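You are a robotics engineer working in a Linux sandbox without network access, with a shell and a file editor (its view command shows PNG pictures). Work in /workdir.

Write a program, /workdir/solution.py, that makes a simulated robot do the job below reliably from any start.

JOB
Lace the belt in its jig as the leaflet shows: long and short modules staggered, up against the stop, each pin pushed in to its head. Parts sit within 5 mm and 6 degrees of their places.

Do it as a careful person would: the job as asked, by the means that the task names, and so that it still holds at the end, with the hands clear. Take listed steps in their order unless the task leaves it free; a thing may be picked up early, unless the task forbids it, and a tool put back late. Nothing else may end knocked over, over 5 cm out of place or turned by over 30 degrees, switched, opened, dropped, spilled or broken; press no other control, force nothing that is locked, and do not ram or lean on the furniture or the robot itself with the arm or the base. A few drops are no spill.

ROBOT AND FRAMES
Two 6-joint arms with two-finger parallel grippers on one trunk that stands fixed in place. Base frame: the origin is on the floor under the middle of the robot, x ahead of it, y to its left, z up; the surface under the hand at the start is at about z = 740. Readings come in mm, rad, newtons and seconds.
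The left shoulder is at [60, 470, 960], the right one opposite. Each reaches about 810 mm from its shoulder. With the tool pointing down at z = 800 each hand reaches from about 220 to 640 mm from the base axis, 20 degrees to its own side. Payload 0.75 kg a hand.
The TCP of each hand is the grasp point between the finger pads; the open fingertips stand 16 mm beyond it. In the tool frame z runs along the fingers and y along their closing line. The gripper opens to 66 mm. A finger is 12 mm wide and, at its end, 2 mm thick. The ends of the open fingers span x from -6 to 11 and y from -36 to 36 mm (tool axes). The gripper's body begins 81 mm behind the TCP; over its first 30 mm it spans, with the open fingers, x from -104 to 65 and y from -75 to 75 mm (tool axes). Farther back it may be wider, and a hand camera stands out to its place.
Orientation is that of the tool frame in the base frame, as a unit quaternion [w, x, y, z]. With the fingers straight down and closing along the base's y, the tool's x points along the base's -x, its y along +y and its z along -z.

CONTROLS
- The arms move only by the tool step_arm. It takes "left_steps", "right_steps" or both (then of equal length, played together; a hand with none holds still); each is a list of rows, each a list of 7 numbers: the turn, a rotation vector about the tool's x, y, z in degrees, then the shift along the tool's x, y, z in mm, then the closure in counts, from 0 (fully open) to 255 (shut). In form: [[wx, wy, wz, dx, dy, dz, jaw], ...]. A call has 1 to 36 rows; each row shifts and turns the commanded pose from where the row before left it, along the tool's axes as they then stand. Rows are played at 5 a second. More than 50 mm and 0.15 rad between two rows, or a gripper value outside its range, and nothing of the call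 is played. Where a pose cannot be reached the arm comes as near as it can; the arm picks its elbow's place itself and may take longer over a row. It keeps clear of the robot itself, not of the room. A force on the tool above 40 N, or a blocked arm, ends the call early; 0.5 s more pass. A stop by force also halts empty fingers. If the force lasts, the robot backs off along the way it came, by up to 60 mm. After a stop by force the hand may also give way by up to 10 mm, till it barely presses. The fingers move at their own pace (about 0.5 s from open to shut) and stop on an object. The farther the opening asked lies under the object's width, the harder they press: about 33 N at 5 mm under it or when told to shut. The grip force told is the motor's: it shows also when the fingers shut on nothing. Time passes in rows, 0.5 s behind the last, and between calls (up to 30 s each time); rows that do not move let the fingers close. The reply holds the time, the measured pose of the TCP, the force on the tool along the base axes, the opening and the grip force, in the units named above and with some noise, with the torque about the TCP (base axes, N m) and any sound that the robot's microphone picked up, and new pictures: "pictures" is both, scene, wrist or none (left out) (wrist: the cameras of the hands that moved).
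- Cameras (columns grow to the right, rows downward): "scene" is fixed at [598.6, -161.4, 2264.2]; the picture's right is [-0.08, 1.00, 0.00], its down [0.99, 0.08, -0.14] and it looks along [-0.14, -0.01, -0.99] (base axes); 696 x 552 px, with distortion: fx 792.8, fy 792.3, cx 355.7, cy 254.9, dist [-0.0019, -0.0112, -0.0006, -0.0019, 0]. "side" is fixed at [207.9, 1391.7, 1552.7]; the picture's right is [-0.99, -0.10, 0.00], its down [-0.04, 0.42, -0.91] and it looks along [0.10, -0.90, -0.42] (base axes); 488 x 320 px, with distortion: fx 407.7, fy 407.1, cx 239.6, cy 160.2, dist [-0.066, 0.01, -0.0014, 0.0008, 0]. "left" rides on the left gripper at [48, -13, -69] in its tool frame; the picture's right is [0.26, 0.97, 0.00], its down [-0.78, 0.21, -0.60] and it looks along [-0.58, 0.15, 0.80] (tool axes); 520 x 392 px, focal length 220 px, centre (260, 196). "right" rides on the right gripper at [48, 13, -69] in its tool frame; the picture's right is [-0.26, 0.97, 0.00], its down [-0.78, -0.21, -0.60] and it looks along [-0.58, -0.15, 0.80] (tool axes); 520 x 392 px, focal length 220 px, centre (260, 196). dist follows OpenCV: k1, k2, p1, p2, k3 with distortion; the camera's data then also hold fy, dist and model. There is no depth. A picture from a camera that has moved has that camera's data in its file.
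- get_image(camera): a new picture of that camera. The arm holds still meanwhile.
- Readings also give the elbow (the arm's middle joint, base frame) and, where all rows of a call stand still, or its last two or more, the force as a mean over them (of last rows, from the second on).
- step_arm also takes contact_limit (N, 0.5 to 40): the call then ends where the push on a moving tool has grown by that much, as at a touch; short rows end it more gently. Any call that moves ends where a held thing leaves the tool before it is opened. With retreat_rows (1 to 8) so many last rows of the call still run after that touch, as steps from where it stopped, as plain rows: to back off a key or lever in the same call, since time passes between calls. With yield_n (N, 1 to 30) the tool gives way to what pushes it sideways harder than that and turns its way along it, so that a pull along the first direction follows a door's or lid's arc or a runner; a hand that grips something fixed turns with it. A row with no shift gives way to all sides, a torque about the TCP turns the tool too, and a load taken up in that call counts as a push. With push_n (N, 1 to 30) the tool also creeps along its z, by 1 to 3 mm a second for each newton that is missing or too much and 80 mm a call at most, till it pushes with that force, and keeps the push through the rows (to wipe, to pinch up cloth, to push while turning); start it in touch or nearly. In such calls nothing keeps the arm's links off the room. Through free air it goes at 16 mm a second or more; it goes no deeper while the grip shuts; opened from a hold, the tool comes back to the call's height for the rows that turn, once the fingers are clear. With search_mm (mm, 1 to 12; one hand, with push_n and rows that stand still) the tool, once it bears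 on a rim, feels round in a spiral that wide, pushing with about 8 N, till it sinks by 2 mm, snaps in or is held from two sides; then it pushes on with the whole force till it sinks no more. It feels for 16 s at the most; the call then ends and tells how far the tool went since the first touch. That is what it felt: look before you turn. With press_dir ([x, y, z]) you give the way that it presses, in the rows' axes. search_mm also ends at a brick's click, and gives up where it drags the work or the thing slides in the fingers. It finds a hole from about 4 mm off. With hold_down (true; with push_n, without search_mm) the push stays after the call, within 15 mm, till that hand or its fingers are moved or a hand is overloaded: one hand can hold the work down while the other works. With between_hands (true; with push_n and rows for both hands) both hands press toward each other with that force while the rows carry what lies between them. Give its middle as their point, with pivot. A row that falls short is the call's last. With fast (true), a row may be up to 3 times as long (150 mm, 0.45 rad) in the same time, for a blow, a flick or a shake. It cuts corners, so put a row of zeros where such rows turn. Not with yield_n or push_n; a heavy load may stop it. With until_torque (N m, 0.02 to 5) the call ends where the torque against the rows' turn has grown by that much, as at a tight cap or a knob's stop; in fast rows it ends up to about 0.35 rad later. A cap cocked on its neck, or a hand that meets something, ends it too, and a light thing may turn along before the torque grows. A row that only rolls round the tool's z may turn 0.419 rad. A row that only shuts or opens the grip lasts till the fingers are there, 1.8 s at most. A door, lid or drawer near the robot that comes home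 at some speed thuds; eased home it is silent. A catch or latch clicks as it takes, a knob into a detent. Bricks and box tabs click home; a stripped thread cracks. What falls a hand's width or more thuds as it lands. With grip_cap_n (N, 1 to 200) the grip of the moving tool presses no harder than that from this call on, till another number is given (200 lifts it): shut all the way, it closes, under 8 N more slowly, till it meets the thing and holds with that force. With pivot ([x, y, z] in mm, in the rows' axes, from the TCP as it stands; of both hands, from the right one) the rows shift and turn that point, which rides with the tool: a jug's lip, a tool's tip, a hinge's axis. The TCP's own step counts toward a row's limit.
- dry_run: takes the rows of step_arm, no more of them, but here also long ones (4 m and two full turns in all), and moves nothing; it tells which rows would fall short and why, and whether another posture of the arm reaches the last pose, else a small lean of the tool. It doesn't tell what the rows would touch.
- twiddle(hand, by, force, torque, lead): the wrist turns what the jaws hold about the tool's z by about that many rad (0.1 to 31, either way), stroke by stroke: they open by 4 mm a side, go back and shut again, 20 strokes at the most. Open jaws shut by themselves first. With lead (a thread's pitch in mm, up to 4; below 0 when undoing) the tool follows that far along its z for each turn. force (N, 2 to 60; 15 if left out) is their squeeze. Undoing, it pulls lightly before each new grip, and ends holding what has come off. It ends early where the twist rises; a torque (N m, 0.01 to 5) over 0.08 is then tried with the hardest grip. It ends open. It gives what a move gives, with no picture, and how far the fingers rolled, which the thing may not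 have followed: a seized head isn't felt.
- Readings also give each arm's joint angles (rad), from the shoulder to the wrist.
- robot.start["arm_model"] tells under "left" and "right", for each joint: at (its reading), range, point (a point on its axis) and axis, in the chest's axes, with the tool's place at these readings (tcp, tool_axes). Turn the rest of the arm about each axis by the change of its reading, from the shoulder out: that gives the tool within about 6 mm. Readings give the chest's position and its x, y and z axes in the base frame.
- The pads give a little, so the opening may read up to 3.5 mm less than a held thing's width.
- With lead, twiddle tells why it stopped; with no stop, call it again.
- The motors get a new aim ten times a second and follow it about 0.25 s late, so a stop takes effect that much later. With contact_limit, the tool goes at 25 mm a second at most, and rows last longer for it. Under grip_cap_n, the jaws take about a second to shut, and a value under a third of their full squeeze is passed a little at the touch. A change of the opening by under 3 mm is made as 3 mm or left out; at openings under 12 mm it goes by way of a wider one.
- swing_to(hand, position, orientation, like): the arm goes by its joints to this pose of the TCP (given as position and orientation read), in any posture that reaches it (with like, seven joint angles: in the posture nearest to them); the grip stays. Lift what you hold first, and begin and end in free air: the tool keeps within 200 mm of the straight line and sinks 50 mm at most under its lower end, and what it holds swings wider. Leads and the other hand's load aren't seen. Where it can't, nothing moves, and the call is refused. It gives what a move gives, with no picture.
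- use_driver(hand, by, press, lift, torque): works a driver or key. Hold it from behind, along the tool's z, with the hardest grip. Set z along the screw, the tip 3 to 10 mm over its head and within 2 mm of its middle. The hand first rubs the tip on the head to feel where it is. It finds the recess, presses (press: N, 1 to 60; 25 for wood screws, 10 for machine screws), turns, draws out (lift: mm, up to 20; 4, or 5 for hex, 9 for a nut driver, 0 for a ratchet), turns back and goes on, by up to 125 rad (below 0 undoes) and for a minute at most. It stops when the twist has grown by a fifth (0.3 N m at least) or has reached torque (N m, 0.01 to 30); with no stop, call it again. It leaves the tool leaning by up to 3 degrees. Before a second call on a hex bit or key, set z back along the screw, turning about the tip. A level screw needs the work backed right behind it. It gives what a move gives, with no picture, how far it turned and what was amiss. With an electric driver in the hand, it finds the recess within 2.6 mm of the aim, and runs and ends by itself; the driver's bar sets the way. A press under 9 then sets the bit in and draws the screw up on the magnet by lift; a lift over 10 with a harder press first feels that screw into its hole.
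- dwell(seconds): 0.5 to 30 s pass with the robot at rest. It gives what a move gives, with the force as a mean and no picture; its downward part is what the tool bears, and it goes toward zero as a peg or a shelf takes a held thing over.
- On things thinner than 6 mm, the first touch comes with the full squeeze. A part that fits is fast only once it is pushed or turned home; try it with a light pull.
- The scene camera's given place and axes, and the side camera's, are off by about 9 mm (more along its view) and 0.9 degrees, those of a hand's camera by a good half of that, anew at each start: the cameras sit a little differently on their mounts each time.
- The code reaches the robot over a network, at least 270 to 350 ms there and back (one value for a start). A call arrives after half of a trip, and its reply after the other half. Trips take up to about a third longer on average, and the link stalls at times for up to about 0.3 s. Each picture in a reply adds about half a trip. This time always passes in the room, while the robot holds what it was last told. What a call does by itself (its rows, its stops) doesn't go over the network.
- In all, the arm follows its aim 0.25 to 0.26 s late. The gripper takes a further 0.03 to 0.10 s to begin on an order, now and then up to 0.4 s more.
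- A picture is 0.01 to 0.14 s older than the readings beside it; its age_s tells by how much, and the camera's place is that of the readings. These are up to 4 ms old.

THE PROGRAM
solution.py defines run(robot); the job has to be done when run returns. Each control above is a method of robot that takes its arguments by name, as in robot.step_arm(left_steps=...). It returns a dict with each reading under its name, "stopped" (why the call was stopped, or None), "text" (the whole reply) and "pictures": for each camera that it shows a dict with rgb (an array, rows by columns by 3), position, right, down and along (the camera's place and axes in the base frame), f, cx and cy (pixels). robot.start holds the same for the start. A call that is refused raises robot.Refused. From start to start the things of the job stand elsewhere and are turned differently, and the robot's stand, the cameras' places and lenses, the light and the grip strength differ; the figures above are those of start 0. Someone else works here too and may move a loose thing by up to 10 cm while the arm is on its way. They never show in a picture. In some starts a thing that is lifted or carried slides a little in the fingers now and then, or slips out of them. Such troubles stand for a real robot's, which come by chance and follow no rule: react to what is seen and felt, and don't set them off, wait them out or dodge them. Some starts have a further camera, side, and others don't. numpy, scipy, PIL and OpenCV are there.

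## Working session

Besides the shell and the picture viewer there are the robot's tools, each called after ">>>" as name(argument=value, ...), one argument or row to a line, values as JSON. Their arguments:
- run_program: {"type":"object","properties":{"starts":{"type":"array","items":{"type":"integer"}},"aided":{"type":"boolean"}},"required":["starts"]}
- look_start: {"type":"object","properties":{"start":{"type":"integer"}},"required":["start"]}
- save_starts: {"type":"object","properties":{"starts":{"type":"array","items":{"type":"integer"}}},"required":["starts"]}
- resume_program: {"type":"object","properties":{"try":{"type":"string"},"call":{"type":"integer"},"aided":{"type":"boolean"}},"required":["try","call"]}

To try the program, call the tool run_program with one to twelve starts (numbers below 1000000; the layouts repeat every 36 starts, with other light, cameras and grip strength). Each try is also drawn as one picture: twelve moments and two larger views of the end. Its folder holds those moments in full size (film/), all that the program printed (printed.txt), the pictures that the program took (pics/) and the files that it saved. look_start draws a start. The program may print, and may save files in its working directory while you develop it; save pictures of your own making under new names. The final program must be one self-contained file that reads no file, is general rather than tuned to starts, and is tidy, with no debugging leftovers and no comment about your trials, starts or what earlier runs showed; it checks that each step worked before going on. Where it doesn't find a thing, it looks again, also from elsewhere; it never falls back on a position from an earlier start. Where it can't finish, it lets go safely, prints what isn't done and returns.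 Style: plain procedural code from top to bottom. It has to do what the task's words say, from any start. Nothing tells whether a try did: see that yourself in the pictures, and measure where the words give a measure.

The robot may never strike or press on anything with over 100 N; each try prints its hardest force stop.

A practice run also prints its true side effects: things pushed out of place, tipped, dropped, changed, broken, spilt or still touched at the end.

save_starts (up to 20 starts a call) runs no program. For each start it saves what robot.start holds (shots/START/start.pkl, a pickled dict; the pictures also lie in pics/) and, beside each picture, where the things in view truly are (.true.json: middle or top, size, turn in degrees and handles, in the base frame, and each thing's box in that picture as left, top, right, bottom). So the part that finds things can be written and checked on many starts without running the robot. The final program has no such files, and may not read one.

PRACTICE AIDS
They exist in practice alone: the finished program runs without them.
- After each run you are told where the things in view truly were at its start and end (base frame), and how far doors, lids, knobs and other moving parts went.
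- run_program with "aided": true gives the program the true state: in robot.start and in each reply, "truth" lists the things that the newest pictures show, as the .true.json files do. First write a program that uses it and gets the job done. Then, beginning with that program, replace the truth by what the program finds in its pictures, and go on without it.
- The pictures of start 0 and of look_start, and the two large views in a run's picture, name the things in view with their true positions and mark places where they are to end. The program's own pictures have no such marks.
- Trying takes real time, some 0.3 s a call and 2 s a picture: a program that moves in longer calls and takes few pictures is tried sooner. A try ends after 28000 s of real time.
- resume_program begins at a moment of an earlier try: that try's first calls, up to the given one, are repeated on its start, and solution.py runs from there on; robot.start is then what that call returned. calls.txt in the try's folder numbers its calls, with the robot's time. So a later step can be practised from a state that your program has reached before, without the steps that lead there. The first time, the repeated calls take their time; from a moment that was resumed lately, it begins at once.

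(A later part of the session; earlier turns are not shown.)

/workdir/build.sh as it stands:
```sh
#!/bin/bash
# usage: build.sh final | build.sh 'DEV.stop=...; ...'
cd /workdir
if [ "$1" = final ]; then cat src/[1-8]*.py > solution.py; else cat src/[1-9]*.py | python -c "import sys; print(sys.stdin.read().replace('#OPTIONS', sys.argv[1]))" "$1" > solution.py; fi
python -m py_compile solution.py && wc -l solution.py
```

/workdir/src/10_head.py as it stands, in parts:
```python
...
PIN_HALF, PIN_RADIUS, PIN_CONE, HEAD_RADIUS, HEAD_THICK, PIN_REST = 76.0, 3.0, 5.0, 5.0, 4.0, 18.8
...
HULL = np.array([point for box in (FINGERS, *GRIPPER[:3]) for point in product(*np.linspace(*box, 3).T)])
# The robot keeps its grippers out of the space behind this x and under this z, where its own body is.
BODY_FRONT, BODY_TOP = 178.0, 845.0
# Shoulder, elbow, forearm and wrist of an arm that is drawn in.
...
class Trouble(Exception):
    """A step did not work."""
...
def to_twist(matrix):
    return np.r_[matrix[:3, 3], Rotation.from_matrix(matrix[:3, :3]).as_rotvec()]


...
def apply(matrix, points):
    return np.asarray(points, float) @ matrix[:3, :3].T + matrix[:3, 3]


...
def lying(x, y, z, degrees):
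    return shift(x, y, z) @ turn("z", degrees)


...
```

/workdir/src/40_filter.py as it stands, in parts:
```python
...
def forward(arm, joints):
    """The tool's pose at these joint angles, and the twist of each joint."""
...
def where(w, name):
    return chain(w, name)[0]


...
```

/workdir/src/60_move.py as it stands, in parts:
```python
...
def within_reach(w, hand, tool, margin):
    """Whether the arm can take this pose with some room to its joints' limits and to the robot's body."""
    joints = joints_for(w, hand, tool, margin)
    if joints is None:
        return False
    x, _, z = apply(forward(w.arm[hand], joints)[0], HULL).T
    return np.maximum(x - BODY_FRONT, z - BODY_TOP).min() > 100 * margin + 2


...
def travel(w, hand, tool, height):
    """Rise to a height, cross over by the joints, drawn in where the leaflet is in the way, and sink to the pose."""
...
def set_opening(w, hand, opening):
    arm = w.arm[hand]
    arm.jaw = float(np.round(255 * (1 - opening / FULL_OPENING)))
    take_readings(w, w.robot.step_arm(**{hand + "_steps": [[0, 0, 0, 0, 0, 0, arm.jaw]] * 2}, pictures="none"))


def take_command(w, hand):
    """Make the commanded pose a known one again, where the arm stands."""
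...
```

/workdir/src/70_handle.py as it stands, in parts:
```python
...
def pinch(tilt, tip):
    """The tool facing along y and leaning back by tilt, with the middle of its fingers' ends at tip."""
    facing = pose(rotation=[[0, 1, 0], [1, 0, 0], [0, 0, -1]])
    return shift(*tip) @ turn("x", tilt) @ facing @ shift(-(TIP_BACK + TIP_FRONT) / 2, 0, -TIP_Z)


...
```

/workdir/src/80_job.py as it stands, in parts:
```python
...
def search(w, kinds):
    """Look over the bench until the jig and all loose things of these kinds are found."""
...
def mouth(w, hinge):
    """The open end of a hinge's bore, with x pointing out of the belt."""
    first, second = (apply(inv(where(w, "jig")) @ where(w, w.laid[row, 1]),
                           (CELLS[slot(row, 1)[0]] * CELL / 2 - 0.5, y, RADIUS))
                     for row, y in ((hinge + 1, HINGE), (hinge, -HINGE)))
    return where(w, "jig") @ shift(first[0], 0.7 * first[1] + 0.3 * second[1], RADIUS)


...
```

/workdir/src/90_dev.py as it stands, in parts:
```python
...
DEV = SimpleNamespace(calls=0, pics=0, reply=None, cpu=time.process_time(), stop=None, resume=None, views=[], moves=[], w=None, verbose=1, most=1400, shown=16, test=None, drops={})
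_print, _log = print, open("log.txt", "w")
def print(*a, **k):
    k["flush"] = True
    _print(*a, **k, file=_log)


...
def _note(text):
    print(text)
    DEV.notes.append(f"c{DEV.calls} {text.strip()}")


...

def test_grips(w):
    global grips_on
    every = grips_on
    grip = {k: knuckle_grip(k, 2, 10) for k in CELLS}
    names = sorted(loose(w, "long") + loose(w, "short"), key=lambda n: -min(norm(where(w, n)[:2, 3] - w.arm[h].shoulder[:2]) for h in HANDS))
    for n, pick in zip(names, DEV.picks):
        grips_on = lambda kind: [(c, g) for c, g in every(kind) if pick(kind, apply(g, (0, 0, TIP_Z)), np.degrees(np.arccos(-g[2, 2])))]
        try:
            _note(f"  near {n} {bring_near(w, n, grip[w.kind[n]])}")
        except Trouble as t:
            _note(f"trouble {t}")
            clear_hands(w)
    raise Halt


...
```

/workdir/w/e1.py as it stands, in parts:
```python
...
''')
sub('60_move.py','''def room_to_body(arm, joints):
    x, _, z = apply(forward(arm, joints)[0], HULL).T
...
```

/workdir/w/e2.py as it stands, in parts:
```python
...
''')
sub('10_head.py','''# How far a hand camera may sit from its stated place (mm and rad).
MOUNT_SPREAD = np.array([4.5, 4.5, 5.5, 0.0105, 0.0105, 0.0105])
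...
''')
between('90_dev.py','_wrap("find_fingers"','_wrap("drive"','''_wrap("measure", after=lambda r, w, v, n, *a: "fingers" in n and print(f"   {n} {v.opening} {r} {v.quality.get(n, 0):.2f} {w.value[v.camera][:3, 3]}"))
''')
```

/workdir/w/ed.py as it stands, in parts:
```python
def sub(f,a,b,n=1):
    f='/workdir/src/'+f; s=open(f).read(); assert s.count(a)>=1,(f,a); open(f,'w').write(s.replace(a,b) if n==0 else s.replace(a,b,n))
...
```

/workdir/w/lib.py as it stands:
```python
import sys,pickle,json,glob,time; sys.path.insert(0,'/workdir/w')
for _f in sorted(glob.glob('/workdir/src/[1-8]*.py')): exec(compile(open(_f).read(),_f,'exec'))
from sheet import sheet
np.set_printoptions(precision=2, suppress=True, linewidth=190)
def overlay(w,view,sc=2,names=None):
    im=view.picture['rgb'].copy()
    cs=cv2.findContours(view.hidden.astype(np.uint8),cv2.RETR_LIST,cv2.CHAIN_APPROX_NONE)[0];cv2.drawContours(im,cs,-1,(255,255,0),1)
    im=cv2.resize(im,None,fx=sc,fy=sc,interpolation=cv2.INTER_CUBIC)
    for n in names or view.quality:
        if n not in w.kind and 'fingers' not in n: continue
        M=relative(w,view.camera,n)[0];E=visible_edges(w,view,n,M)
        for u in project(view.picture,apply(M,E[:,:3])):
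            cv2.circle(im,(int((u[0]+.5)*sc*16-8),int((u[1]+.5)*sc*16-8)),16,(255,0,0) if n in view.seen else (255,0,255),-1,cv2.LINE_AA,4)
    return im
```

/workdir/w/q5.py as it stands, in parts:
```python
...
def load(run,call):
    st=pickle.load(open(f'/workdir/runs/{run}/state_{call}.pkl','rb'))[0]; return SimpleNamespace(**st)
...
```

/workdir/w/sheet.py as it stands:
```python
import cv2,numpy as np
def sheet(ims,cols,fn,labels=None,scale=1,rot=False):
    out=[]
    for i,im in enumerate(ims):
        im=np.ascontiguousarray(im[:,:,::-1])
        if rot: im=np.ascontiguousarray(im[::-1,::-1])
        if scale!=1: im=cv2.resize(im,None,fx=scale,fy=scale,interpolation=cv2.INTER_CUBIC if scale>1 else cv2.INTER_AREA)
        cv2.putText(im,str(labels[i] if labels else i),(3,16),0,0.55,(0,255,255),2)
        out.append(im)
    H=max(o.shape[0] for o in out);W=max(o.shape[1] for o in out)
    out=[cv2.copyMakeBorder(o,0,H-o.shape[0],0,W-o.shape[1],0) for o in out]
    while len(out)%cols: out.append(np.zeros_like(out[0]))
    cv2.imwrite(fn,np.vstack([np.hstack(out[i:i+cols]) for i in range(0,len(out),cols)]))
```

>>> run_program(
  starts=[224,229,230,231,232,233],
  aided=true,
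)

```text
start 224: the program ran to its end; ended at 1528 s after 621 calls; force stops 0; side effects: none; picture: runs/046_start224/film.png
truly, at the start (base frame, mm): long belt module middle [264.0, 39.0, 747.0], turned -95.0 degrees; short belt module middle [302.0, -80.0, 747.0], turned -113.0 degrees; long belt module middle [258.0, -207.0, 747.0], turned -88.0 degrees; short belt module middle [460.0, 53.0, 747.0], turned -123.0 degrees; hinge pin middle [251.0, -735.0, 759.0], turned -110.0 degrees; long belt module middle [400.0, -70.0, 747.0], turned -87.0 degrees; short belt module middle [330.0, -214.0, 747.0], turned -171.0 degrees; hinge pin middle [286.0, -748.0, 759.0], turned -110.0 degrees; long belt module middle [596.0, 15.0, 747.0], turned -125.0 degrees; short belt module middle [489.0, -89.0, 747.0], turned -58.0 degrees; hinge pin middle [322.0, -761.0, 759.0], turned -110.0 degrees; long belt module middle [459.0, -185.0, 747.0], turned 177.0 degrees; short belt module middle [589.0, -213.0, 747.0], turned -22.0 degrees; hinge pin middle [358.0, -774.0, 759.0], turned -110.0 degrees; belt leaflet middle [753.0, -320.0, 873.0], turned -91.0 degrees
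truly, at the end (base frame, mm): long belt module middle [392.0, -400.0, 765.0], turned 90.0 degrees; short belt module middle [466.0, -324.0, 765.0], turned 90.0 degrees; long belt module middle [504.0, -349.0, 765.0], turned 90.0 degrees; short belt module middle [354.0, -427.0, 765.0], turned -90.0 degrees; hinge pin middle [252.0, -735.0, 759.0], turned -110.0 degrees; long belt module middle [429.0, -349.0, 765.0], turned 90.0 degrees; short belt module middle [504.0, -424.0, 765.0], turned -90.0 degrees; hinge pin middle [411.0, -378.0, 764.0], turned -90.0 degrees; long belt module middle [354.0, -350.0, 765.0], turned 90.0 degrees; short belt module middle [429.0, -424.0, 765.0], turned -90.0 degrees; hinge pin middle [448.0, -377.0, 764.0], turned -90.0 degrees; long belt module middle [467.0, -399.0, 765.0], turned -90.0 degrees; short belt module middle [391.0, -324.0, 765.0], turned -90.0 degrees; hinge pin middle [485.0, -377.0, 764.0], turned -90.0 degrees; pin rest middle [307.0, -752.0, 750.0], turned -111.0 degrees
NOTES
  c140 tamp (1, 0) [-1.3 -0.8  0.  -0.1  0.1 -1.2]
  c568 MISHAP no pin was found within reach
  c573 MISHAP no pin was found within reach
  c578 MISHAP no pin was found within reach
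  c585 MISHAP no pin was found within reach
  c592 MISHAP no pin was found within reach
  12
OUTS {0: [103.6, 51.2, 3.8], 1: [104.0, 48.2, 3.6], 2: [104.8, 51.2, 3.8]}
END calls 621 pics 152 real 1003s cpu 153s laid 10 laced 3 zero [ 12.9  -0.    0.5  12.7 -20.3 -12.5] [ -4.7 -42.8  75.9  19.  -45.5  19.5]

start 229: the program ran to its end; ended at 1750 s after 745 calls; force stops 0; side effects: none; picture: runs/046_start229/film.png
truly, at the start (base frame, mm): long belt module middle [293.0, 224.0, 747.0], turned -104.0 degrees; short belt module middle [258.0, 70.0, 747.0], turned -92.0 degrees; long belt module middle [251.0, -39.0, 747.0], turned -75.0 degrees; short belt module middle [408.0, 197.0, 747.0], turned -10.0 degrees; hinge pin middle [384.0, -573.0, 759.0], turned -50.0 degrees; long belt module middle [363.0, 81.0, 747.0], turned -95.0 degrees; short belt module middle [444.0, -72.0, 747.0], turned -116.0 degrees; hinge pin middle [414.0, -549.0, 759.0], turned -50.0 degrees; long belt module middle [515.0, 250.0, 747.0], turned -141.0 degrees; short belt module middle [456.0, 30.0, 747.0], turned 150.0 degrees; hinge pin middle [443.0, -525.0, 759.0], turned -50.0 degrees; long belt module middle [600.0, -48.0, 747.0], turned 159.0 degrees; short belt module middle [601.0, 106.0, 747.0], turned -105.0 degrees; hinge pin middle [472.0, -501.0, 759.0], turned -50.0 degrees
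truly, at the end (base frame, mm): long belt module middle [391.0, -249.0, 765.0], turned 91.0 degrees; short belt module middle [428.0, -274.0, 765.0], turned 90.0 degrees; long belt module middle [504.0, -199.0, 765.0], turned 90.0 degrees; short belt module middle [390.0, -175.0, 765.0], turned -89.0 degrees; hinge pin middle [371.0, -226.0, 764.0], turned -89.0 degrees; long belt module middle [466.0, -249.0, 765.0], turned -90.0 degrees; short belt module middle [504.0, -274.0, 765.0], turned 90.0 degrees; hinge pin middle [409.0, -227.0, 764.0], turned -90.0 degrees; long belt module middle [352.0, -199.0, 765.0], turned 90.0 degrees; short belt module middle [466.0, -174.0, 765.0], turned 90.0 degrees; hinge pin middle [448.0, -226.0, 764.0], turned -90.0 degrees; long belt module middle [428.0, -199.0, 765.0], turned 90.0 degrees; short belt module middle [353.0, -274.0, 765.0], turned -88.0 degrees; hinge pin middle [485.0, -226.0, 764.0], turned -90.0 degrees; pin rest middle [427.0, -535.0, 750.0], turned -51.0 degrees; belt leaflet middle [764.0, -318.0, 873.0], turned -90.0 degrees
NOTES
  0
OUTS {0: [109.6, 53.6, 3.8, 5.6, 4.0], 1: [105.0, 50.0, 4.2, 4.2], 2: [106.0, 54.4, 4.0, 4.4], 3: [107.0, 51.2, 4.0, 4.0]}
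END calls 745 pics 180 real 1047s cpu 67s laid 10 laced 4 zero [-11.1  -2.7   1.5  35.   41.2  10.9] [-29.6  -8.    5.1  71.4  45.8  24.3]

start 230: the program ran to its end; ended at 1659 s after 716 calls; force stops 0; side effects: none; picture: runs/046_start230/film.png
truly, at the start (base frame, mm): long belt module middle [348.0, 152.0, 747.0], turned -80.0 degrees; short belt module middle [327.0, 24.0, 747.0], turned 158.0 degrees; long belt module middle [322.0, -134.0, 747.0], turned -102.0 degrees; short belt module middle [511.0, 136.0, 747.0], turned -102.0 degrees; hinge pin middle [343.0, -571.0, 759.0], turned -114.0 degrees; long belt module middle [431.0, 14.0, 747.0], turned -76.0 degrees; short belt module middle [436.0, -118.0, 747.0], turned 76.0 degrees; hinge pin middle [378.0, -586.0, 759.0], turned -114.0 degrees; long belt module middle [648.0, 61.0, 747.0], turned 29.0 degrees; short belt module middle [540.0, 56.0, 747.0], turned -96.0 degrees; hinge pin middle [413.0, -602.0, 759.0], turned -114.0 degrees; long belt module middle [522.0, -88.0, 747.0], turned -94.0 degrees; short belt module middle [614.0, -93.0, 747.0], turned -32.0 degrees; hinge pin middle [448.0, -617.0, 759.0], turned -114.0 degrees
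truly, at the end (base frame, mm): long belt module middle [441.0, -299.0, 765.0], turned -90.0 degrees; short belt module middle [516.0, -224.0, 765.0], turned 90.0 degrees; long belt module middle [554.0, -249.0, 765.0], turned 90.0 degrees; short belt module middle [403.0, -324.0, 765.0], turned -89.0 degrees; hinge pin middle [422.0, -276.0, 764.0], turned -89.0 degrees; long belt module middle [479.0, -249.0, 765.0], turned -90.0 degrees; short belt module middle [554.0, -324.0, 765.0], turned -90.0 degrees; hinge pin middle [460.0, -276.0, 764.0], turned -90.0 degrees; long belt module middle [403.0, -249.0, 765.0], turned -90.0 degrees; short belt module middle [441.0, -224.0, 765.0], turned -90.0 degrees; hinge pin middle [498.0, -276.0, 764.0], turned -90.0 degrees; long belt module middle [516.0, -299.0, 765.0], turned -90.0 degrees; short belt module middle [479.0, -324.0, 765.0], turned -90.0 degrees; hinge pin middle [535.0, -277.0, 764.0], turned -90.0 degrees; pin rest middle [399.0, -592.0, 750.0], turned -114.0 degrees
NOTES
  0
OUTS {0: [105.2, 51.2, 4.0, 4.6, 3.8], 1: [106.0, 50.0, 3.6, 4.6, 3.8], 2: [105.6, 51.2, 3.8, 4.0], 3: [104.8, 50.0, 3.6, 3.8]}
END calls 716 pics 171 real 1022s cpu 68s laid 10 laced 4 zero [ 14.4  -0.6   2.  -40.8  19.5  46.9] [ 13.2  12.4 -22.9 -30.1  33.3 -15.1]

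start 231: the program ran to its end; ended at 1792 s after 773 calls; force stops 0; side effects: none; picture: runs/046_start231/film.png
truly, at the start (base frame, mm): long belt module middle [307.0, 261.0, 747.0], turned -83.0 degrees; short belt module middle [293.0, 139.0, 747.0], turned -99.0 degrees; long belt module middle [274.0, -4.0, 747.0], turned -82.0 degrees; short belt module middle [405.0, 285.0, 747.0], turned -99.0 degrees; hinge pin middle [342.0, -530.0, 759.0], turned -97.0 degrees; long belt module middle [381.0, 129.0, 747.0], turned -91.0 degrees; short belt module middle [456.0, -26.0, 747.0], turned -174.0 degrees; hinge pin middle [380.0, -535.0, 759.0], turned -97.0 degrees; long belt module middle [540.0, 250.0, 747.0], turned -166.0 degrees; short belt module middle [459.0, 144.0, 747.0], turned -65.0 degrees; hinge pin middle [418.0, -540.0, 759.0], turned -97.0 degrees; long belt module middle [578.0, 21.0, 747.0], turned 75.0 degrees; short belt module middle [578.0, 159.0, 747.0], turned -146.0 degrees; hinge pin middle [456.0, -544.0, 759.0], turned -97.0 degrees
truly, at the end (base frame, mm): long belt module middle [392.0, -199.0, 765.0], turned -90.0 degrees; short belt module middle [467.0, -124.0, 765.0], turned -90.0 degrees; long belt module middle [504.0, -149.0, 765.0], turned 90.0 degrees; short belt module middle [354.0, -224.0, 765.0], turned -89.0 degrees; hinge pin middle [372.0, -176.0, 764.0], turned -89.0 degrees; long belt module middle [467.0, -199.0, 765.0], turned -90.0 degrees; short belt module middle [504.0, -224.0, 765.0], turned 90.0 degrees; hinge pin middle [410.0, -176.0, 764.0], turned -90.0 degrees; long belt module middle [353.0, -149.0, 765.0], turned 90.0 degrees; short belt module middle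 [429.0, -224.0, 765.0], turned -90.0 degrees; hinge pin middle [448.0, -176.0, 764.0], turned -90.0 degrees; long belt module middle [429.0, -149.0, 765.0], turned 90.0 degrees; short belt module middle [391.0, -124.0, 765.0], turned 90.0 degrees; hinge pin middle [485.0, -176.0, 764.0], turned -90.0 degrees; pin rest middle [400.0, -534.0, 750.0], turned -98.0 degrees; belt leaflet middle [734.0, -289.0, 873.0], turned -88.0 degrees
NOTES
  c129 MISHAP SLIP [None, 'short 1'] z [794]
  c134 MISHAP short 1 lies otherwise than expected
  2
OUTS {0: [105.0, 49.6, 3.8, 3.8], 1: [106.0, 49.6, 3.4, 4.0], 2: [103.8, 47.0, 3.6, 3.8], 3: [105.4, 52.0, 3.4, 3.4]}
END calls 773 pics 191 real 1070s cpu 70s laid 10 laced 4 zero [ 19.1   3.7  -0.9 -65.9  18.9  -2.5] [ 11.5  -4.7   5.   15.1 -16.7  17.2]

start 232: the program ran to its end; ended at 1656 s after 715 calls; force stops 0; side effects: none; picture: runs/046_start232/film.png
truly, at the start (base frame, mm): long belt module middle [280.0, 147.0, 747.0], turned -92.0 degrees; short belt module middle [265.0, 30.0, 747.0], turned -81.0 degrees; long belt module middle [261.0, -78.0, 747.0], turned -87.0 degrees; short belt module middle [358.0, 140.0, 747.0], turned -100.0 degrees; hinge pin middle [412.0, -630.0, 759.0], turned -103.0 degrees; long belt module middle [371.0, 33.0, 747.0], turned -100.0 degrees; short belt module middle [373.0, -123.0, 747.0], turned 150.0 degrees; hinge pin middle [449.0, -638.0, 759.0], turned -103.0 degrees; long belt module middle [478.0, 155.0, 747.0], turned 1.0 degrees; short belt module middle [498.0, 54.0, 747.0], turned -64.0 degrees; hinge pin middle [486.0, -647.0, 759.0], turned -103.0 degrees; long belt module middle [480.0, -96.0, 747.0], turned 101.0 degrees; short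 belt module middle [621.0, 69.0, 747.0], turned 27.0 degrees; hinge pin middle [523.0, -656.0, 759.0], turned -103.0 degrees
truly, at the end (base frame, mm): long belt module middle [391.0, -299.0, 765.0], turned 91.0 degrees; short belt module middle [466.0, -224.0, 765.0], turned 90.0 degrees; long belt module middle [504.0, -249.0, 765.0], turned 90.0 degrees; short belt module middle [429.0, -324.0, 765.0], turned -90.0 degrees; hinge pin middle [410.0, -276.0, 764.0], turned -90.0 degrees; long belt module middle [429.0, -249.0, 765.0], turned -90.0 degrees; short belt module middle [504.0, -324.0, 765.0], turned -90.0 degrees; hinge pin middle [448.0, -277.0, 764.0], turned -90.0 degrees; long belt module middle [352.0, -249.0, 765.0], turned -90.0 degrees; short belt module middle [390.0, -224.0, 765.0], turned -90.0 degrees; hinge pin middle [485.0, -277.0, 764.0], turned -90.0 degrees; long belt module middle [466.0, -299.0, 765.0], turned 90.0 degrees; short belt module middle [353.0, -324.0, 765.0], turned 91.0 degrees; hinge pin middle [372.0, -276.0, 764.0], turned -89.0 degrees; pin rest middle [469.0, -640.0, 750.0], turned -103.0 degrees; belt leaflet middle [662.0, -268.0, 873.0], turned -92.0 degrees
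NOTES
  c480 LAG 13.8 to go
  1
OUTS {0: [104.4, 49.4, 4.0, 4.2], 1: [104.2, 51.0, 3.8, 4.2], 2: [104.6, 49.4, 4.0, 5.0, 4.0], 3: [104.0, 49.0, 3.8, 3.8]}
END calls 715 pics 172 real 1037s cpu 69s laid 10 laced 4 zero [  6.5   1.4  -2.    9.3 -17.5   9.9] [-18.1  -7.4   9.7  34.9   9.1  -4. ]

start 233: the program ran to its end; ended at 1664 s after 719 calls; force stops 0; side effects: none; picture: runs/046_start233/film.png
truly, at the start (base frame, mm): long belt module middle [346.0, 143.0, 747.0], turned -112.0 degrees; short belt module middle [288.0, 44.0, 747.0], turned 82.0 degrees; long belt module middle [256.0, -89.0, 747.0], turned -105.0 degrees; short belt module middle [507.0, 238.0, 747.0], turned 168.0 degrees; hinge pin middle [409.0, -669.0, 759.0], turned -68.0 degrees; long belt module middle [384.0, 2.0, 747.0], turned -91.0 degrees; short belt module middle [375.0, -113.0, 747.0], turned -79.0 degrees; hinge pin middle [445.0, -654.0, 759.0], turned -68.0 degrees; long belt module middle [505.0, 110.0, 747.0], turned -86.0 degrees; short belt module middle [457.0, 15.0, 747.0], turned -86.0 degrees; hinge pin middle [480.0, -639.0, 759.0], turned -68.0 degrees; long belt module middle [479.0, -87.0, 747.0], turned 88.0 degrees; short belt module middle [607.0, -109.0, 747.0], turned 19.0 degrees; hinge pin middle [515.0, -625.0, 759.0], turned -68.0 degrees
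truly, at the end (base frame, mm): long belt module middle [391.0, -299.0, 765.0], turned -90.0 degrees; short belt module middle [504.0, -324.0, 765.0], turned -90.0 degrees; long belt module middle [504.0, -249.0, 765.0], turned 90.0 degrees; short belt module middle [391.0, -224.0, 765.0], turned 90.0 degrees; hinge pin middle [373.0, -276.0, 764.0], turned -90.0 degrees; long belt module middle [429.0, -249.0, 765.0], turned -90.0 degrees; short belt module middle [353.0, -324.0, 765.0], turned 91.0 degrees; hinge pin middle [410.0, -276.0, 764.0], turned -90.0 degrees; long belt module middle [354.0, -249.0, 765.0], turned -90.0 degrees; short belt module middle [466.0, -224.0, 765.0], turned -90.0 degrees; hinge pin middle [448.0, -276.0, 764.0], turned -90.0 degrees; long belt module middle [467.0, -299.0, 765.0], turned 90.0 degrees; short belt module middle [429.0, -324.0, 765.0], turned -90.0 degrees; hinge pin middle [485.0, -276.0, 764.0], turned -90.0 degrees; pin rest middle [461.0, -644.0, 750.0], turned -68.0 degrees; belt leaflet middle [766.0, -366.0, 873.0], turned -87.0 degrees
NOTES
  c80 MISHAP SLIP [None, 'short 1'] z [783]
  c93 MISHAP SLIP [None, 'short 1'] z [782]
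  c270 MISHAP SLIP [None, 'short 1'] z [779]
  3
OUTS {0: [105.6, 49.6, 3.8, 3.8], 1: [105.0, 48.6, 3.6, 3.8], 2: [106.6, 51.2, 3.6, 4.8, 3.6], 3: [105.2, 51.0, 3.6, 3.6]}
END calls 719 pics 177 real 993s cpu 67s laid 10 laced 4 zero [ 16.8  -2.2   4.3 -64.4 -11.  -52.5] [ 21.3  21.  -33.9 -61.2  14.  -17.9]
```

```bash
cd /workdir && cat w/extra2.py; ls -t w/*.py | head -20; grep -n "== pin (3" runs/046_start224/log.txt | head -2
```

```text
import re
def probe(w):
    out = []
    def rows_for(hand, poses):
        poses = [w.arm[hand].command] + poses
        steps = [to_twist(inv(a) @ b) for a, b in zip(poses, poses[1:])]
        return [[*np.degrees(s[3:]).tolist(), *s[:3].tolist(), 180] for s in steps]
    first = True
    for hand, y, z, facing, tilt in [("right", y, z, f, t) for y in (100, -100, -300) for z in (745, 775, 820, 880) for f, t in ((0, 10), (0, 0), (0, 30), (180, 10), (110, 10), (-70, 10))] + [("left", y, 745, f, t) for y in (100, 300) for f, t in ((0, 10), (180, 10), (70, 10))]:
        poses = [lying(x, y, z, facing - 90) @ pinch(tilt, (0, 0, 0)) for x in range(330, 120, -6)]
        try:
            r = w.robot.dry_run(**{hand + "_steps": rows_for(hand, poses)})
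        except w.robot.Refused as e:
            _print("refused", e); continue
        if first:
            _print(r["text"][:700]); first = False
        out.append((hand, y, z, facing, tilt, r["text"]))
    pickle.dump(out, open("probe.pkl", "wb"))
    raise Halt
def get_bearings(w):
    probe(w)
w/q6.py
w/e3.py
w/q5.py
w/e2.py
w/q4.py
w/extra3.py
w/e1.py
w/q3.py
w/q2.py
w/q1.py
w/t48.py
w/p14.py
w/extra2.py
w/t46.py
w/t47.py
w/extra.py
w/t45.py
w/p13.py
w/t44.py
w/t43.py
287:== pin (3,) call 562 t=0 cpu=54
299:== pin (3,) call 568 t=0 cpu=54
```

```bash
cd /workdir && cat > w/extra4.py <<'E'
import re
def probe(w):
    def rows_for(hand, poses):
        poses = [w.arm[hand].command] + poses
        steps = [to_twist(inv(a) @ b) for a, b in zip(poses, poses[1:])]
        return [[*np.degrees(s[3:]).tolist(), *s[:3].tolist(), 180] for s in steps]
    out=[]
    for hand, y, z, facing, tilt in [("right", y, z, f, t) for y in (-300,-400,-500,-600,-650,-700,-750,-800,-850,-900) for z in (752,) for f, t in ((0, 10), (60, 30), (-90,10))] + [("left", y, 745, f, t) for y in (200, 300, 400, 500) for f, t in ((0, 10), (-60, 30))]:
        poses = [lying(x, y, z, facing - 90) @ pinch(tilt, (0, 0, 0)) for x in range(340, 130, -6)]
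        try:
            r = w.robot.dry_run(**{hand + "_steps": rows_for(hand, poses)})
        except w.robot.Refused as e:
            _print("refused", e); continue
        out.append((hand, y, z, facing, tilt, r["text"], poses))
    pickle.dump(out, open("probe.pkl", "wb"))
    raise Halt
def wake(w, hand):
    take_command(w, hand)
def get_bearings(w):
    probe(w)
E
./build.sh "$(cat w/extra4.py)"
```

```text
1995 solution.py
```

>>> run_program(
  starts=[224],
  aided=true,
)

```text
start 224: the program ran to its end; ended at 16 s after 40 calls; force stops 0; side effects: none; picture: runs/047_start224/film.png
truly, at the start (base frame, mm): long belt module middle [264.0, 39.0, 747.0], turned -95.0 degrees; short belt module middle [302.0, -80.0, 747.0], turned -113.0 degrees; long belt module middle [258.0, -207.0, 747.0], turned -88.0 degrees; short belt module middle [460.0, 53.0, 747.0], turned -123.0 degrees; hinge pin middle [251.0, -735.0, 759.0], turned -110.0 degrees; long belt module middle [400.0, -70.0, 747.0], turned -87.0 degrees; short belt module middle [330.0, -214.0, 747.0], turned -171.0 degrees; hinge pin middle [286.0, -748.0, 759.0], turned -110.0 degrees; long belt module middle [596.0, 15.0, 747.0], turned -125.0 degrees; short belt module middle [489.0, -89.0, 747.0], turned -58.0 degrees; hinge pin middle [322.0, -761.0, 759.0], turned -110.0 degrees; long belt module middle [459.0, -185.0, 747.0], turned 177.0 degrees; short belt module middle [589.0, -213.0, 747.0], turned -22.0 degrees; hinge pin middle [358.0, -774.0, 759.0], turned -110.0 degrees; belt leaflet middle [753.0, -320.0, 873.0], turned -91.0 degrees
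truly, at the end (base frame, mm): long belt module middle [264.0, 39.0, 747.0], turned -95.0 degrees; short belt module middle [302.0, -80.0, 747.0], turned -113.0 degrees; long belt module middle [258.0, -207.0, 747.0], turned -88.0 degrees; short belt module middle [460.0, 53.0, 747.0], turned -123.0 degrees; hinge pin middle [251.0, -735.0, 759.0], turned -110.0 degrees; long belt module middle [400.0, -70.0, 747.0], turned -87.0 degrees; short belt module middle [330.0, -214.0, 747.0], turned -171.0 degrees; hinge pin middle [286.0, -748.0, 759.0], turned -110.0 degrees; long belt module middle [596.0, 15.0, 747.0], turned -125.0 degrees; short belt module middle [489.0, -89.0, 747.0], turned -58.0 degrees; hinge pin middle [322.0, -761.0, 759.0], turned -110.0 degrees; long belt module middle [459.0, -185.0, 747.0], turned 177.0 degrees; short belt module middle [589.0, -213.0, 747.0], turned -22.0 degrees; hinge pin middle [358.0, -774.0, 759.0], turned -110.0 degrees; belt leaflet middle [753.0, -320.0, 873.0], turned -91.0 degrees
NOTES
  0
OUTS {}
END calls 40 pics 0 real 12s cpu 0s laid 0 laced 0 zero [ 0.  0.  0.  0.  0.  0.] [ 0.  0.  0.  0.  0.  0.]
```

```bash
cd /workdir/w && cat > q7.py <<'E'
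from lib import *
import re
out=pickle.load(open(sorted(glob.glob('/workdir/runs/*/probe.pkl'))[-1],'rb'))
print(out[0][5][:500])
for hand,y,z,f,t,text,poses in out:
    m=re.search(r'rows? (\d+)',text)
    if not m or 'all' in text[:40] and 'short' not in text: print(hand[0],y,f,t,text[:60]); continue
    k=int(m.group(1))-1; P=apply(poses[min(k,35)],HULL); P=P[P[:,2]<845]; i=P[:,0].argmin()
    print(hand[0],y,f,t,'row',k+1,P[i].round(),text[m.end():m.end()+110].replace('\n',' '))
E
python q7.py
```

```text
right hand would fall short: row 22, 23, 24, 25, 26, 27, 28, 29, 30, 31, 32, 33, 34, 35 (row 22: the arm would meet the robot's body; short by 4.0 mm and 0.0 rad; no clear posture reaches the last pose from here)
r -300 0 10 row 22 [  93. -275.  829.] , 23, 24, 25, 26, 27, 28, 29, 30, 31, 32, 33, 34, 35 (row 22: the arm would meet the robot's body; short by 4.
r -300 60 30 row 12 [ 158. -345.  833.] , 13, 14, 15, 16, 17, 18, 19, 20, 21, 22, 23, 24, 25, 26, 27, 28, 29, 30, 31, 32, 33, 34, 35 (row 12: the arm 
r -300 -90 10 row 19 [ 154. -240.  840.] , 20, 21, 22, 23, 24, 25, 26, 27, 28, 29, 30, 31, 32, 33, 34, 35 (row 19: the arm would meet the robot's body;
r -400 0 10 row 9 [ 171. -375.  829.] , 10, 11, 12, 13, 14, 15, 16, 17, 18, 19, 20, 21, 22, 23, 24, 25, 26, 27, 28, 29, 30, 31, 32, 33, 34, 35 (row 
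r -400 60 30 row 12 [ 158. -445.  833.] , 13, 14, 15, 16, 17, 18, 19, 20, 21, 22, 23, 24, 25, 26, 27, 28, 29, 30, 31, 32, 33, 34, 35 (row 12: the arm 
r -400 -90 10 row 19 [ 154. -340.  840.] , 20, 21, 22, 23, 24, 25, 26, 27, 28, 29, 30, 31, 32, 33, 34, 35 (row 19: the arm would meet the robot's body;
r -500 0 10 row 1 [ 219. -475.  829.] , 2, 3, 4, 5, 6, 7, 8, 9, 10, 11, 12, 13, 14, 15, 16, 17, 18, 19, 20, 21, 22, 23, 24, 25, 26, 27, 28, 29, 30, 
r -500 60 30 row 13 [ 152. -545.  833.] , 14, 15, 16, 17, 18, 19, 20, 21, 22, 23, 24, 25, 26, 27, 28, 29, 30, 31, 32, 33, 34, 35 (row 13: the arm woul
r -500 -90 10 row 17 [ 166. -440.  840.] , 18, 19, 20, 21, 22, 23, 24, 25, 26, 27, 28, 29, 30, 31, 32, 33, 34, 35 (row 17: the arm would meet the robot
r -600 0 10 row 1 [ 219. -575.  829.] , 2, 3, 4, 5, 6, 7, 8, 9, 10, 11, 12, 13, 14, 15, 16, 17, 18, 19, 20, 21, 22, 23, 24, 25, 26, 27, 28, 29, 30, 
r -600 60 30 row 15 [ 140. -645.  833.] , 16, 17, 18, 19, 20, 21, 22, 23, 24, 25, 26, 27, 28, 29, 30, 31, 32, 33, 34, 35 (row 15: the arm would meet t
r -600 -90 10 row 19 [ 154. -540.  840.] , 20, 21, 22, 23, 24, 25, 26, 27, 28, 29, 30, 31, 32, 33, 34, 35 (row 19: the arm would meet the robot's body;
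r -650 0 10 row 1 [ 219. -625.  829.] , 2, 3, 4, 5, 6, 7, 8, 9, 10, 11, 12, 13, 14, 15, 16, 17, 18, 19, 20, 21, 22, 23, 24, 25, 26, 27, 28, 29, 30, 
r -650 60 30 every row is in reach
r -650 -90 10 row 27 [ 106. -590.  840.] , 28, 29, 30, 31, 32, 33, 34, 35 (row 27: the arm would meet the robot's body; short by 6.0 mm and 0.0 rad; no
r -700 0 10 row 1 [ 219. -675.  829.] , 2, 3, 4, 5, 6, 7, 8, 9, 10, 11, 12, 13, 14, 15, 16, 17, 18, 19, 20, 21, 22, 23, 24, 25, 26, 27, 28, 29, 30, 
r -700 60 30 every row is in reach
r -700 -90 10 every row is in reach
r -750 0 10 row 1 [ 219. -725.  829.] , 2, 3, 4, 5, 6, 7, 8, 9, 10, 11, 12, 13, 14, 15, 16, 17, 18, 19, 20, 21, 22, 23, 24, 25, 26, 27, 28, 29, 30, 
r -750 60 30 every row is in reach
r -750 -90 10 every row is in reach
r -800 0 10 row 1 [ 219. -775.  829.] , 2, 3, 4, 5, 6, 7, 8, 9, 10, 11, 12, 13, 14, 15, 16, 17, 18, 19, 20, 21, 22, 23, 24, 25, 26, 27, 28, 29, 30, 
r -800 60 30 every row is in reach
r -800 -90 10 every row is in reach
r -850 0 10 row 1 [ 219. -825.  829.] , 2, 3, 4, 5, 6, 7, 8, 9, 10, 11, 12, 13, 14, 15, 16, 17, 18, 19, 20, 21, 22, 23, 24, 25, 26, 27, 28, 29, 30, 
r -850 60 30 every row is in reach
r -850 -90 10 every row is in reach
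r -900 0 10 row 1 [ 219. -875.  829.] , 2, 3, 4, 5, 6, 7, 8, 9, 10, 11, 12, 13, 14, 15, 16, 17, 18, 19, 20, 21, 22, 23, 24, 25, 26, 27, 28, 29, 30, 
r -900 60 30 every row is in reach
r -900 -90 10 every row is in reach
l 200 0 10 row 9 [167. 225. 844.] , 10, 11, 12, 13, 14, 15, 16, 17, 18, 19, 20, 21, 22, 23, 24, 25, 26, 27, 28, 29, 30, 31, 32, 33, 34, 35 (row 
l 200 -60 30 row 12 [158. 245. 826.] , 13, 14, 15, 16, 17, 18, 19, 20, 21, 22, 23, 24, 25, 26, 27, 28, 29, 30, 31, 32, 33, 34, 35 (row 12: the arm 
l 300 0 10 row 9 [167. 325. 844.] , 10, 11, 12, 13, 14, 15, 16, 17, 18, 19, 20, 21, 22, 23, 24, 25, 26, 27, 28, 29, 30, 31, 32, 33, 34, 35 (row 
l 300 -60 30 row 12 [158. 345. 826.] , 13, 14, 15, 16, 17, 18, 19, 20, 21, 22, 23, 24, 25, 26, 27, 28, 29, 30, 31, 32, 33, 34, 35 (row 12: the arm 
l 400 0 10 row 9 [167. 425. 844.] , 10, 11, 12, 13, 14, 15, 16, 17, 18, 19, 20, 21, 22, 23, 24, 25, 26, 27, 28, 29, 30, 31, 32, 33, 34, 35 (row 
l 400 -60 30 row 12 [158. 445. 826.] , 13, 14, 15, 16, 17, 18, 19, 20, 21, 22, 23, 24, 25, 26, 27, 28, 29, 30, 31, 32, 33, 34, 35 (row 12: the arm 
l 500 0 10 row 1 [215. 525. 844.] , 2, 3, 4, 5, 6, 7, 8, 9, 10, 11, 12, 13, 14, 15, 16, 17, 18, 19, 20, 21, 22, 23, 24, 25, 26, 27, 28, 29, 30, 
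l 500 -60 30 row 12 [158. 545. 826.] , 13, 14, 15, 16, 17, 18, 19, 20, 21, 22, 23, 24, 25, 26, 27, 28, 29, 30, 31, 32, 33, 34, 35 (row 12: the arm 
```

```bash
cd /workdir/w && cat > e4.py <<'E'
from ed import *
sub('10_head.py','''# The robot keeps its grippers out of the space behind this x and under this z, where its own body is.
BODY_FRONT, BODY_TOP = 178.0, 845.0''','''# The robot keeps its grippers out of the box that ends at this x, y (to either side) and z, where its own body is.
ROBOT_BODY = (178.0, 660.0, 845.0)''')
sub('60_move.py','''    x, _, z = apply(forward(w.arm[hand], joints)[0], HULL).T
    return np.maximum(x - BODY_FRONT, z - BODY_TOP).min() > 100 * margin + 2''','''    return (np.abs(apply(forward(w.arm[hand], joints)[0], HULL)) - ROBOT_BODY).max(1).min() > 100 * margin + 2''')
sub('90_dev.py','''def test_grips(w):''','''_thread = thread


def thread(w, name, hinge):
    at = DEV.drops.pop(hinge, None)
    if at:
        place = mouth(w, hinge) @ lying(at[0] + PIN_HALF, at[1], 24, at[2])
        travel(w, "right", place @ inv(w.value[name]), where(w, "right")[2, 3])
        set_opening(w, "right", 20.0)
        set_opening(w, "right", 0.0)
        truth = w.robot.get_image(camera="scene").get("truth") or []
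        _note(f"  DROP {name} {at} " + str([(t["centre"], t["yaw"], t["tilt"]) for t in truth if t["name"] == "hinge pin" and norm(np.subtract(t["centre"][:2], place[:2, 3])) < 50]))
        raise Trouble("test drop")
    _thread(w, name, hinge)


def test_grips(w):''')
E
python e4.py; cd ..; ./build.sh 'DEV.shown=16; DEV.drops={0:(14,0,0),1:(-30,-10,5),2:(60,-90,-20),3:(14,0,0)}'
```

```text
1991 solution.py
```

>>> run_program(
  starts=[224,234,235,236],
  aided=true,
)

```text
start 224: the program ran to its end; ended at 1670 s after 715 calls; force stops 0; side effects: none; picture: runs/048_start224/film.png
truly, at the start (base frame, mm): long belt module middle [264.0, 39.0, 747.0], turned -95.0 degrees; short belt module middle [302.0, -80.0, 747.0], turned -113.0 degrees; long belt module middle [258.0, -207.0, 747.0], turned -88.0 degrees; short belt module middle [460.0, 53.0, 747.0], turned -123.0 degrees; hinge pin middle [251.0, -735.0, 759.0], turned -110.0 degrees; long belt module middle [400.0, -70.0, 747.0], turned -87.0 degrees; short belt module middle [330.0, -214.0, 747.0], turned -171.0 degrees; hinge pin middle [286.0, -748.0, 759.0], turned -110.0 degrees; long belt module middle [596.0, 15.0, 747.0], turned -125.0 degrees; short belt module middle [489.0, -89.0, 747.0], turned -58.0 degrees; hinge pin middle [322.0, -761.0, 759.0], turned -110.0 degrees; long belt module middle [459.0, -185.0, 747.0], turned 177.0 degrees; short belt module middle [589.0, -213.0, 747.0], turned -22.0 degrees; hinge pin middle [358.0, -774.0, 759.0], turned -110.0 degrees; belt leaflet middle [753.0, -320.0, 873.0], turned -91.0 degrees
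truly, at the end (base frame, mm): long belt module middle [391.0, -399.0, 765.0], turned 90.0 degrees; short belt module middle [467.0, -324.0, 765.0], turned 90.0 degrees; long belt module middle [504.0, -349.0, 765.0], turned 90.0 degrees; short belt module middle [354.0, -424.0, 765.0], turned -89.0 degrees; hinge pin middle [372.0, -376.0, 764.0], turned -90.0 degrees; long belt module middle [429.0, -349.0, 765.0], turned 90.0 degrees; short belt module middle [504.0, -424.0, 765.0], turned -90.0 degrees; hinge pin middle [410.0, -376.0, 764.0], turned -90.0 degrees; long belt module middle [354.0, -349.0, 765.0], turned 90.0 degrees; short belt module middle [429.0, -424.0, 765.0], turned -90.0 degrees; hinge pin middle [448.0, -377.0, 764.0], turned -90.0 degrees; long belt module middle [467.0, -399.0, 765.0], turned -90.0 degrees; short belt module middle [391.0, -324.0, 765.0], turned -90.0 degrees; hinge pin middle [485.0, -377.0, 764.0], turned -90.0 degrees; pin rest middle [306.0, -751.0, 750.0], turned -110.0 degrees; belt leaflet middle [753.0, -320.0, 873.0], turned -91.0 degrees
NOTES
  c164 DROP pin 3 (14, 0, 0) [([481.0, -538.0, 744.0], -90.0, 15)]
  c164 MISHAP test drop
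  c300 DROP pin 3 (-30, -10, 5) [([434.0, -498.0, 763.0], -85.0, 20)]
  c300 MISHAP test drop
  c440 DROP pin 2 (60, -90, -20) [([319.0, -587.0, 744.0], -110.0, 15)]
  c440 MISHAP test drop
  c629 DROP pin 1 (14, 0, 0) [([373.0, -539.0, 744.0], -90.0, 15)]
  c629 MISHAP test drop
  8
OUTS {0: [105.4, 49.2, 4.0, 4.4], 1: [108.0, 59.0, 4.0, 4.2], 2: [106.2, 51.0, 3.8, 4.0], 3: [105.6, 51.0, 3.8, 3.8]}
END calls 715 pics 170 real 798s cpu 117s laid 10 laced 4 zero [ 11.9  -0.7   0.9  13.2 -20.3 -12.7] [ -3.9 -31.3  53.8  18.5 -35.7  22. ]

start 234: the program ran to its end; ended at 2264 s after 862 calls; force stops 0; side effects: none; picture: runs/048_start234/film.png
truly, at the start (base frame, mm): long belt module middle [303.0, 255.0, 747.0], turned -88.0 degrees; short belt module middle [254.0, 135.0, 747.0], turned -88.0 degrees; long belt module middle [297.0, 4.0, 747.0], turned -93.0 degrees; short belt module middle [440.0, 284.0, 747.0], turned 131.0 degrees; hinge pin middle [274.0, -507.0, 759.0], turned -85.0 degrees; long belt module middle [370.0, 136.0, 747.0], turned -83.0 degrees; short belt module middle [463.0, -21.0, 747.0], turned -90.0 degrees; hinge pin middle [311.0, -504.0, 759.0], turned -85.0 degrees; long belt module middle [579.0, 237.0, 747.0], turned -177.0 degrees; short belt module middle [471.0, 86.0, 747.0], turned -114.0 degrees; hinge pin middle [349.0, -501.0, 759.0], turned -85.0 degrees; long belt module middle [574.0, -2.0, 747.0], turned 65.0 degrees; short belt module middle [575.0, 152.0, 747.0], turned -48.0 degrees; hinge pin middle [387.0, -498.0, 759.0], turned -85.0 degrees
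truly, at the end (base frame, mm): long belt module middle [392.0, -200.0, 765.0], turned -90.0 degrees; short belt module middle [467.0, -124.0, 765.0], turned -90.0 degrees; long belt module middle [504.0, -149.0, 765.0], turned 90.0 degrees; short belt module middle [354.0, -226.0, 765.0], turned 90.0 degrees; hinge pin middle [411.0, -177.0, 764.0], turned -90.0 degrees; long belt module middle [467.0, -199.0, 765.0], turned -90.0 degrees; short belt module middle [504.0, -224.0, 765.0], turned -90.0 degrees; hinge pin middle [255.0, -345.0, 744.0], turned -129.0 degrees; long belt module middle [354.0, -149.0, 765.0], turned 90.0 degrees; short belt module middle [429.0, -224.0, 765.0], turned -90.0 degrees; hinge pin middle [448.0, -176.0, 764.0], turned -90.0 degrees; long belt module middle [429.0, -149.0, 765.0], turned -90.0 degrees; short belt module middle [392.0, -124.0, 765.0], turned -90.0 degrees; hinge pin middle [486.0, -177.0, 764.0], turned -90.0 degrees; pin rest middle [330.0, -500.0, 750.0], turned -85.0 degrees
NOTES
  c213 DROP pin 3 (14, 0, 0) [([481.0, -338.0, 744.0], -90.0, 15)]
  c213 MISHAP test drop
  c407 DROP pin 3 (-30, -10, 5) [([435.0, -295.0, 763.0], -86.0, 20)]
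  c407 MISHAP test drop
  c607 DROP pin 2 (60, -90, -20) []
  c607 MISHAP test drop
  c798 MISHAP no pin was found within reach
  c806 MISHAP no pin was found within reach
  c813 MISHAP no pin was found within reach
  c820 MISHAP no pin was found within reach
  c827 MISHAP no pin was found within reach
  c834 MISHAP no pin was found within reach
  c841 MISHAP no pin was found within reach
  c848 MISHAP no pin was found within reach
  c855 MISHAP no pin was found within reach
  c862 MISHAP no pin was found within reach
  17
OUTS {0: [103.0, 47.4, 4.0], 1: [105.4, 52.4, 3.8], 2: [105.8, 53.0, 3.8]}
END calls 862 pics 195 real 992s cpu 205s laid 10 laced 3 zero [-3.5 -2.7  2.5 10.2 11.9 21.2] [  2.5   7.  -11.3 -16.8  30.2  27.1]

start 235: the program ran to its end; ended at 2068 s after 857 calls; force stops 0; side effects: none; picture: runs/048_start235/film.png
truly, at the start (base frame, mm): long belt module middle [279.0, 216.0, 747.0], turned -104.0 degrees; short belt module middle [241.0, 94.0, 747.0], turned -86.0 degrees; long belt module middle [249.0, -11.0, 747.0], turned -96.0 degrees; short belt module middle [362.0, 228.0, 747.0], turned -93.0 degrees; hinge pin middle [369.0, -532.0, 759.0], turned -123.0 degrees; long belt module middle [370.0, 122.0, 747.0], turned 95.0 degrees; short belt module middle [413.0, -21.0, 747.0], turned -78.0 degrees; hinge pin middle [401.0, -552.0, 759.0], turned -123.0 degrees; long belt module middle [464.0, 194.0, 747.0], turned -116.0 degrees; short belt module middle [666.0, 129.0, 747.0], turned -59.0 degrees; hinge pin middle [433.0, -573.0, 759.0], turned -123.0 degrees; long belt module middle [512.0, 5.0, 747.0], turned -94.0 degrees; short belt module middle [605.0, 47.0, 747.0], turned 107.0 degrees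; hinge pin middle [465.0, -594.0, 759.0], turned -123.0 degrees
truly, at the end (base frame, mm): long belt module middle [390.0, -199.0, 765.0], turned 90.0 degrees; short belt module middle [466.0, -124.0, 765.0], turned 90.0 degrees; long belt module middle [504.0, -149.0, 765.0], turned 90.0 degrees; short belt module middle [390.0, -124.0, 765.0], turned -90.0 degrees; hinge pin middle [371.0, -176.0, 764.0], turned -90.0 degrees; long belt module middle [429.0, -149.0, 765.0], turned 90.0 degrees; short belt module middle [504.0, -224.0, 765.0], turned -90.0 degrees; hinge pin middle [409.0, -177.0, 764.0], turned -90.0 degrees; long belt module middle [352.0, -149.0, 765.0], turned -90.0 degrees; short belt module middle [353.0, -224.0, 765.0], turned -90.0 degrees; hinge pin middle [448.0, -177.0, 764.0], turned -90.0 degrees; long belt module middle [466.0, -199.0, 765.0], turned -90.0 degrees; short belt module middle [429.0, -224.0, 765.0], turned 90.0 degrees; hinge pin middle [485.0, -177.0, 764.0], turned -90.0 degrees; pin rest middle [420.0, -561.0, 750.0], turned -123.0 degrees; belt leaflet middle [737.0, -260.0, 873.0], turned -79.0 degrees
NOTES
  c215 DROP pin 4 (14, 0, 0) [([483.0, -340.0, 744.0], -90.0, 12)]
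  c215 MISHAP test drop
  c403 DROP pin 3 (-30, -10, 5) [([434.0, -293.0, 764.0], -85.0, 46)]
  c403 MISHAP test drop
  c586 DROP pin 1 (60, -90, -20) [([322.0, -384.0, 744.0], -111.0, 14)]
  c586 MISHAP test drop
  c771 DROP pin 1 (14, 0, 0) [([368.0, -340.0, 744.0], -90.0, 15)]
  c771 MISHAP test drop
  8
OUTS {0: [104.4, 50.0, 4.0, 4.2], 1: [104.4, 50.2, 3.6, 4.4], 2: [104.2, 47.6, 3.8, 4.2], 3: [103.8, 47.0, 3.6, 3.8]}
END calls 857 pics 205 real 896s cpu 129s laid 10 laced 4 zero [ 32.5   5.5  -6.4 -59.7   6.7 -64.5] [ 10.2  11.1 -12.2 -49.3  60.5   6.4]

start 236: the program ran to its end; ended at 1873 s after 809 calls; force stops 0; side effects: none; picture: runs/048_start236/film.png
truly, at the start (base frame, mm): long belt module middle [299.0, 59.0, 747.0], turned -97.0 degrees; short belt module middle [335.0, -35.0, 747.0], turned -88.0 degrees; long belt module middle [295.0, -132.0, 747.0], turned -84.0 degrees; short belt module middle [416.0, 132.0, 747.0], turned 113.0 degrees; hinge pin middle [315.0, -549.0, 759.0], turned -96.0 degrees; long belt module middle [406.0, -18.0, 747.0], turned -91.0 degrees; short belt module middle [409.0, -164.0, 747.0], turned 55.0 degrees; hinge pin middle [353.0, -553.0, 759.0], turned -96.0 degrees; long belt module middle [508.0, 99.0, 747.0], turned -84.0 degrees; short belt module middle [622.0, -123.0, 747.0], turned -71.0 degrees; hinge pin middle [390.0, -557.0, 759.0], turned -96.0 degrees; long belt module middle [516.0, -149.0, 747.0], turned 67.0 degrees; short belt module middle [498.0, -24.0, 747.0], turned -110.0 degrees; hinge pin middle [428.0, -560.0, 759.0], turned -96.0 degrees; pin rest middle [371.0, -552.0, 750.0], turned -96.0 degrees
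truly, at the end (base frame, mm): long belt module middle [442.0, -349.0, 765.0], turned 90.0 degrees; short belt module middle [517.0, -274.0, 765.0], turned 90.0 degrees; long belt module middle [554.0, -299.0, 765.0], turned 90.0 degrees; short belt module middle [404.0, -374.0, 765.0], turned 91.0 degrees; hinge pin middle [423.0, -326.0, 764.0], turned -90.0 degrees; long belt module middle [479.0, -299.0, 765.0], turned -90.0 degrees; short belt module middle [554.0, -374.0, 765.0], turned -90.0 degrees; hinge pin middle [460.0, -326.0, 764.0], turned -90.0 degrees; long belt module middle [404.0, -299.0, 765.0], turned -90.0 degrees; short belt module middle [442.0, -274.0, 765.0], turned -90.0 degrees; hinge pin middle [498.0, -326.0, 764.0], turned -90.0 degrees; long belt module middle [517.0, -349.0, 765.0], turned 90.0 degrees; short belt module middle [479.0, -374.0, 765.0], turned -90.0 degrees; hinge pin middle [536.0, -326.0, 764.0], turned -90.0 degrees; pin rest middle [369.0, -551.0, 750.0], turned -100.0 degrees; belt leaflet middle [731.0, -388.0, 873.0], turned -91.0 degrees
NOTES
  c165 DROP pin 3 (14, 0, 0) [([533.0, -486.0, 744.0], -90.0, 16)]
  c165 MISHAP test drop
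  c332 DROP pin 3 (-30, -10, 5) [([486.0, -449.0, 763.0], -85.0, 46)]
  c332 MISHAP test drop
  c519 DROP pin 3 (60, -90, -20) [([372.0, -535.0, 760.0], -112.0, 78)]
  c519 MISHAP test drop
  c707 DROP pin 2 (14, 0, 0) [([420.0, -489.0, 755.0], -90.0, 19)]
  c707 MISHAP test drop
  8
OUTS {0: [104.6, 50.6, 3.8, 5.2, 3.8], 1: [104.2, 48.0, 4.0, 4.0], 2: [104.4, 51.2, 3.8, 4.8, 3.8], 3: [106.6, 55.2, 3.8, 3.8]}
END calls 809 pics 191 real 871s cpu 136s laid 10 laced 4 zero [  0.2  -0.4   0.8 -17.9 -35.6  15.7] [  3.7  14.2 -27.8 -18.5 -25.2 -38.1]
```

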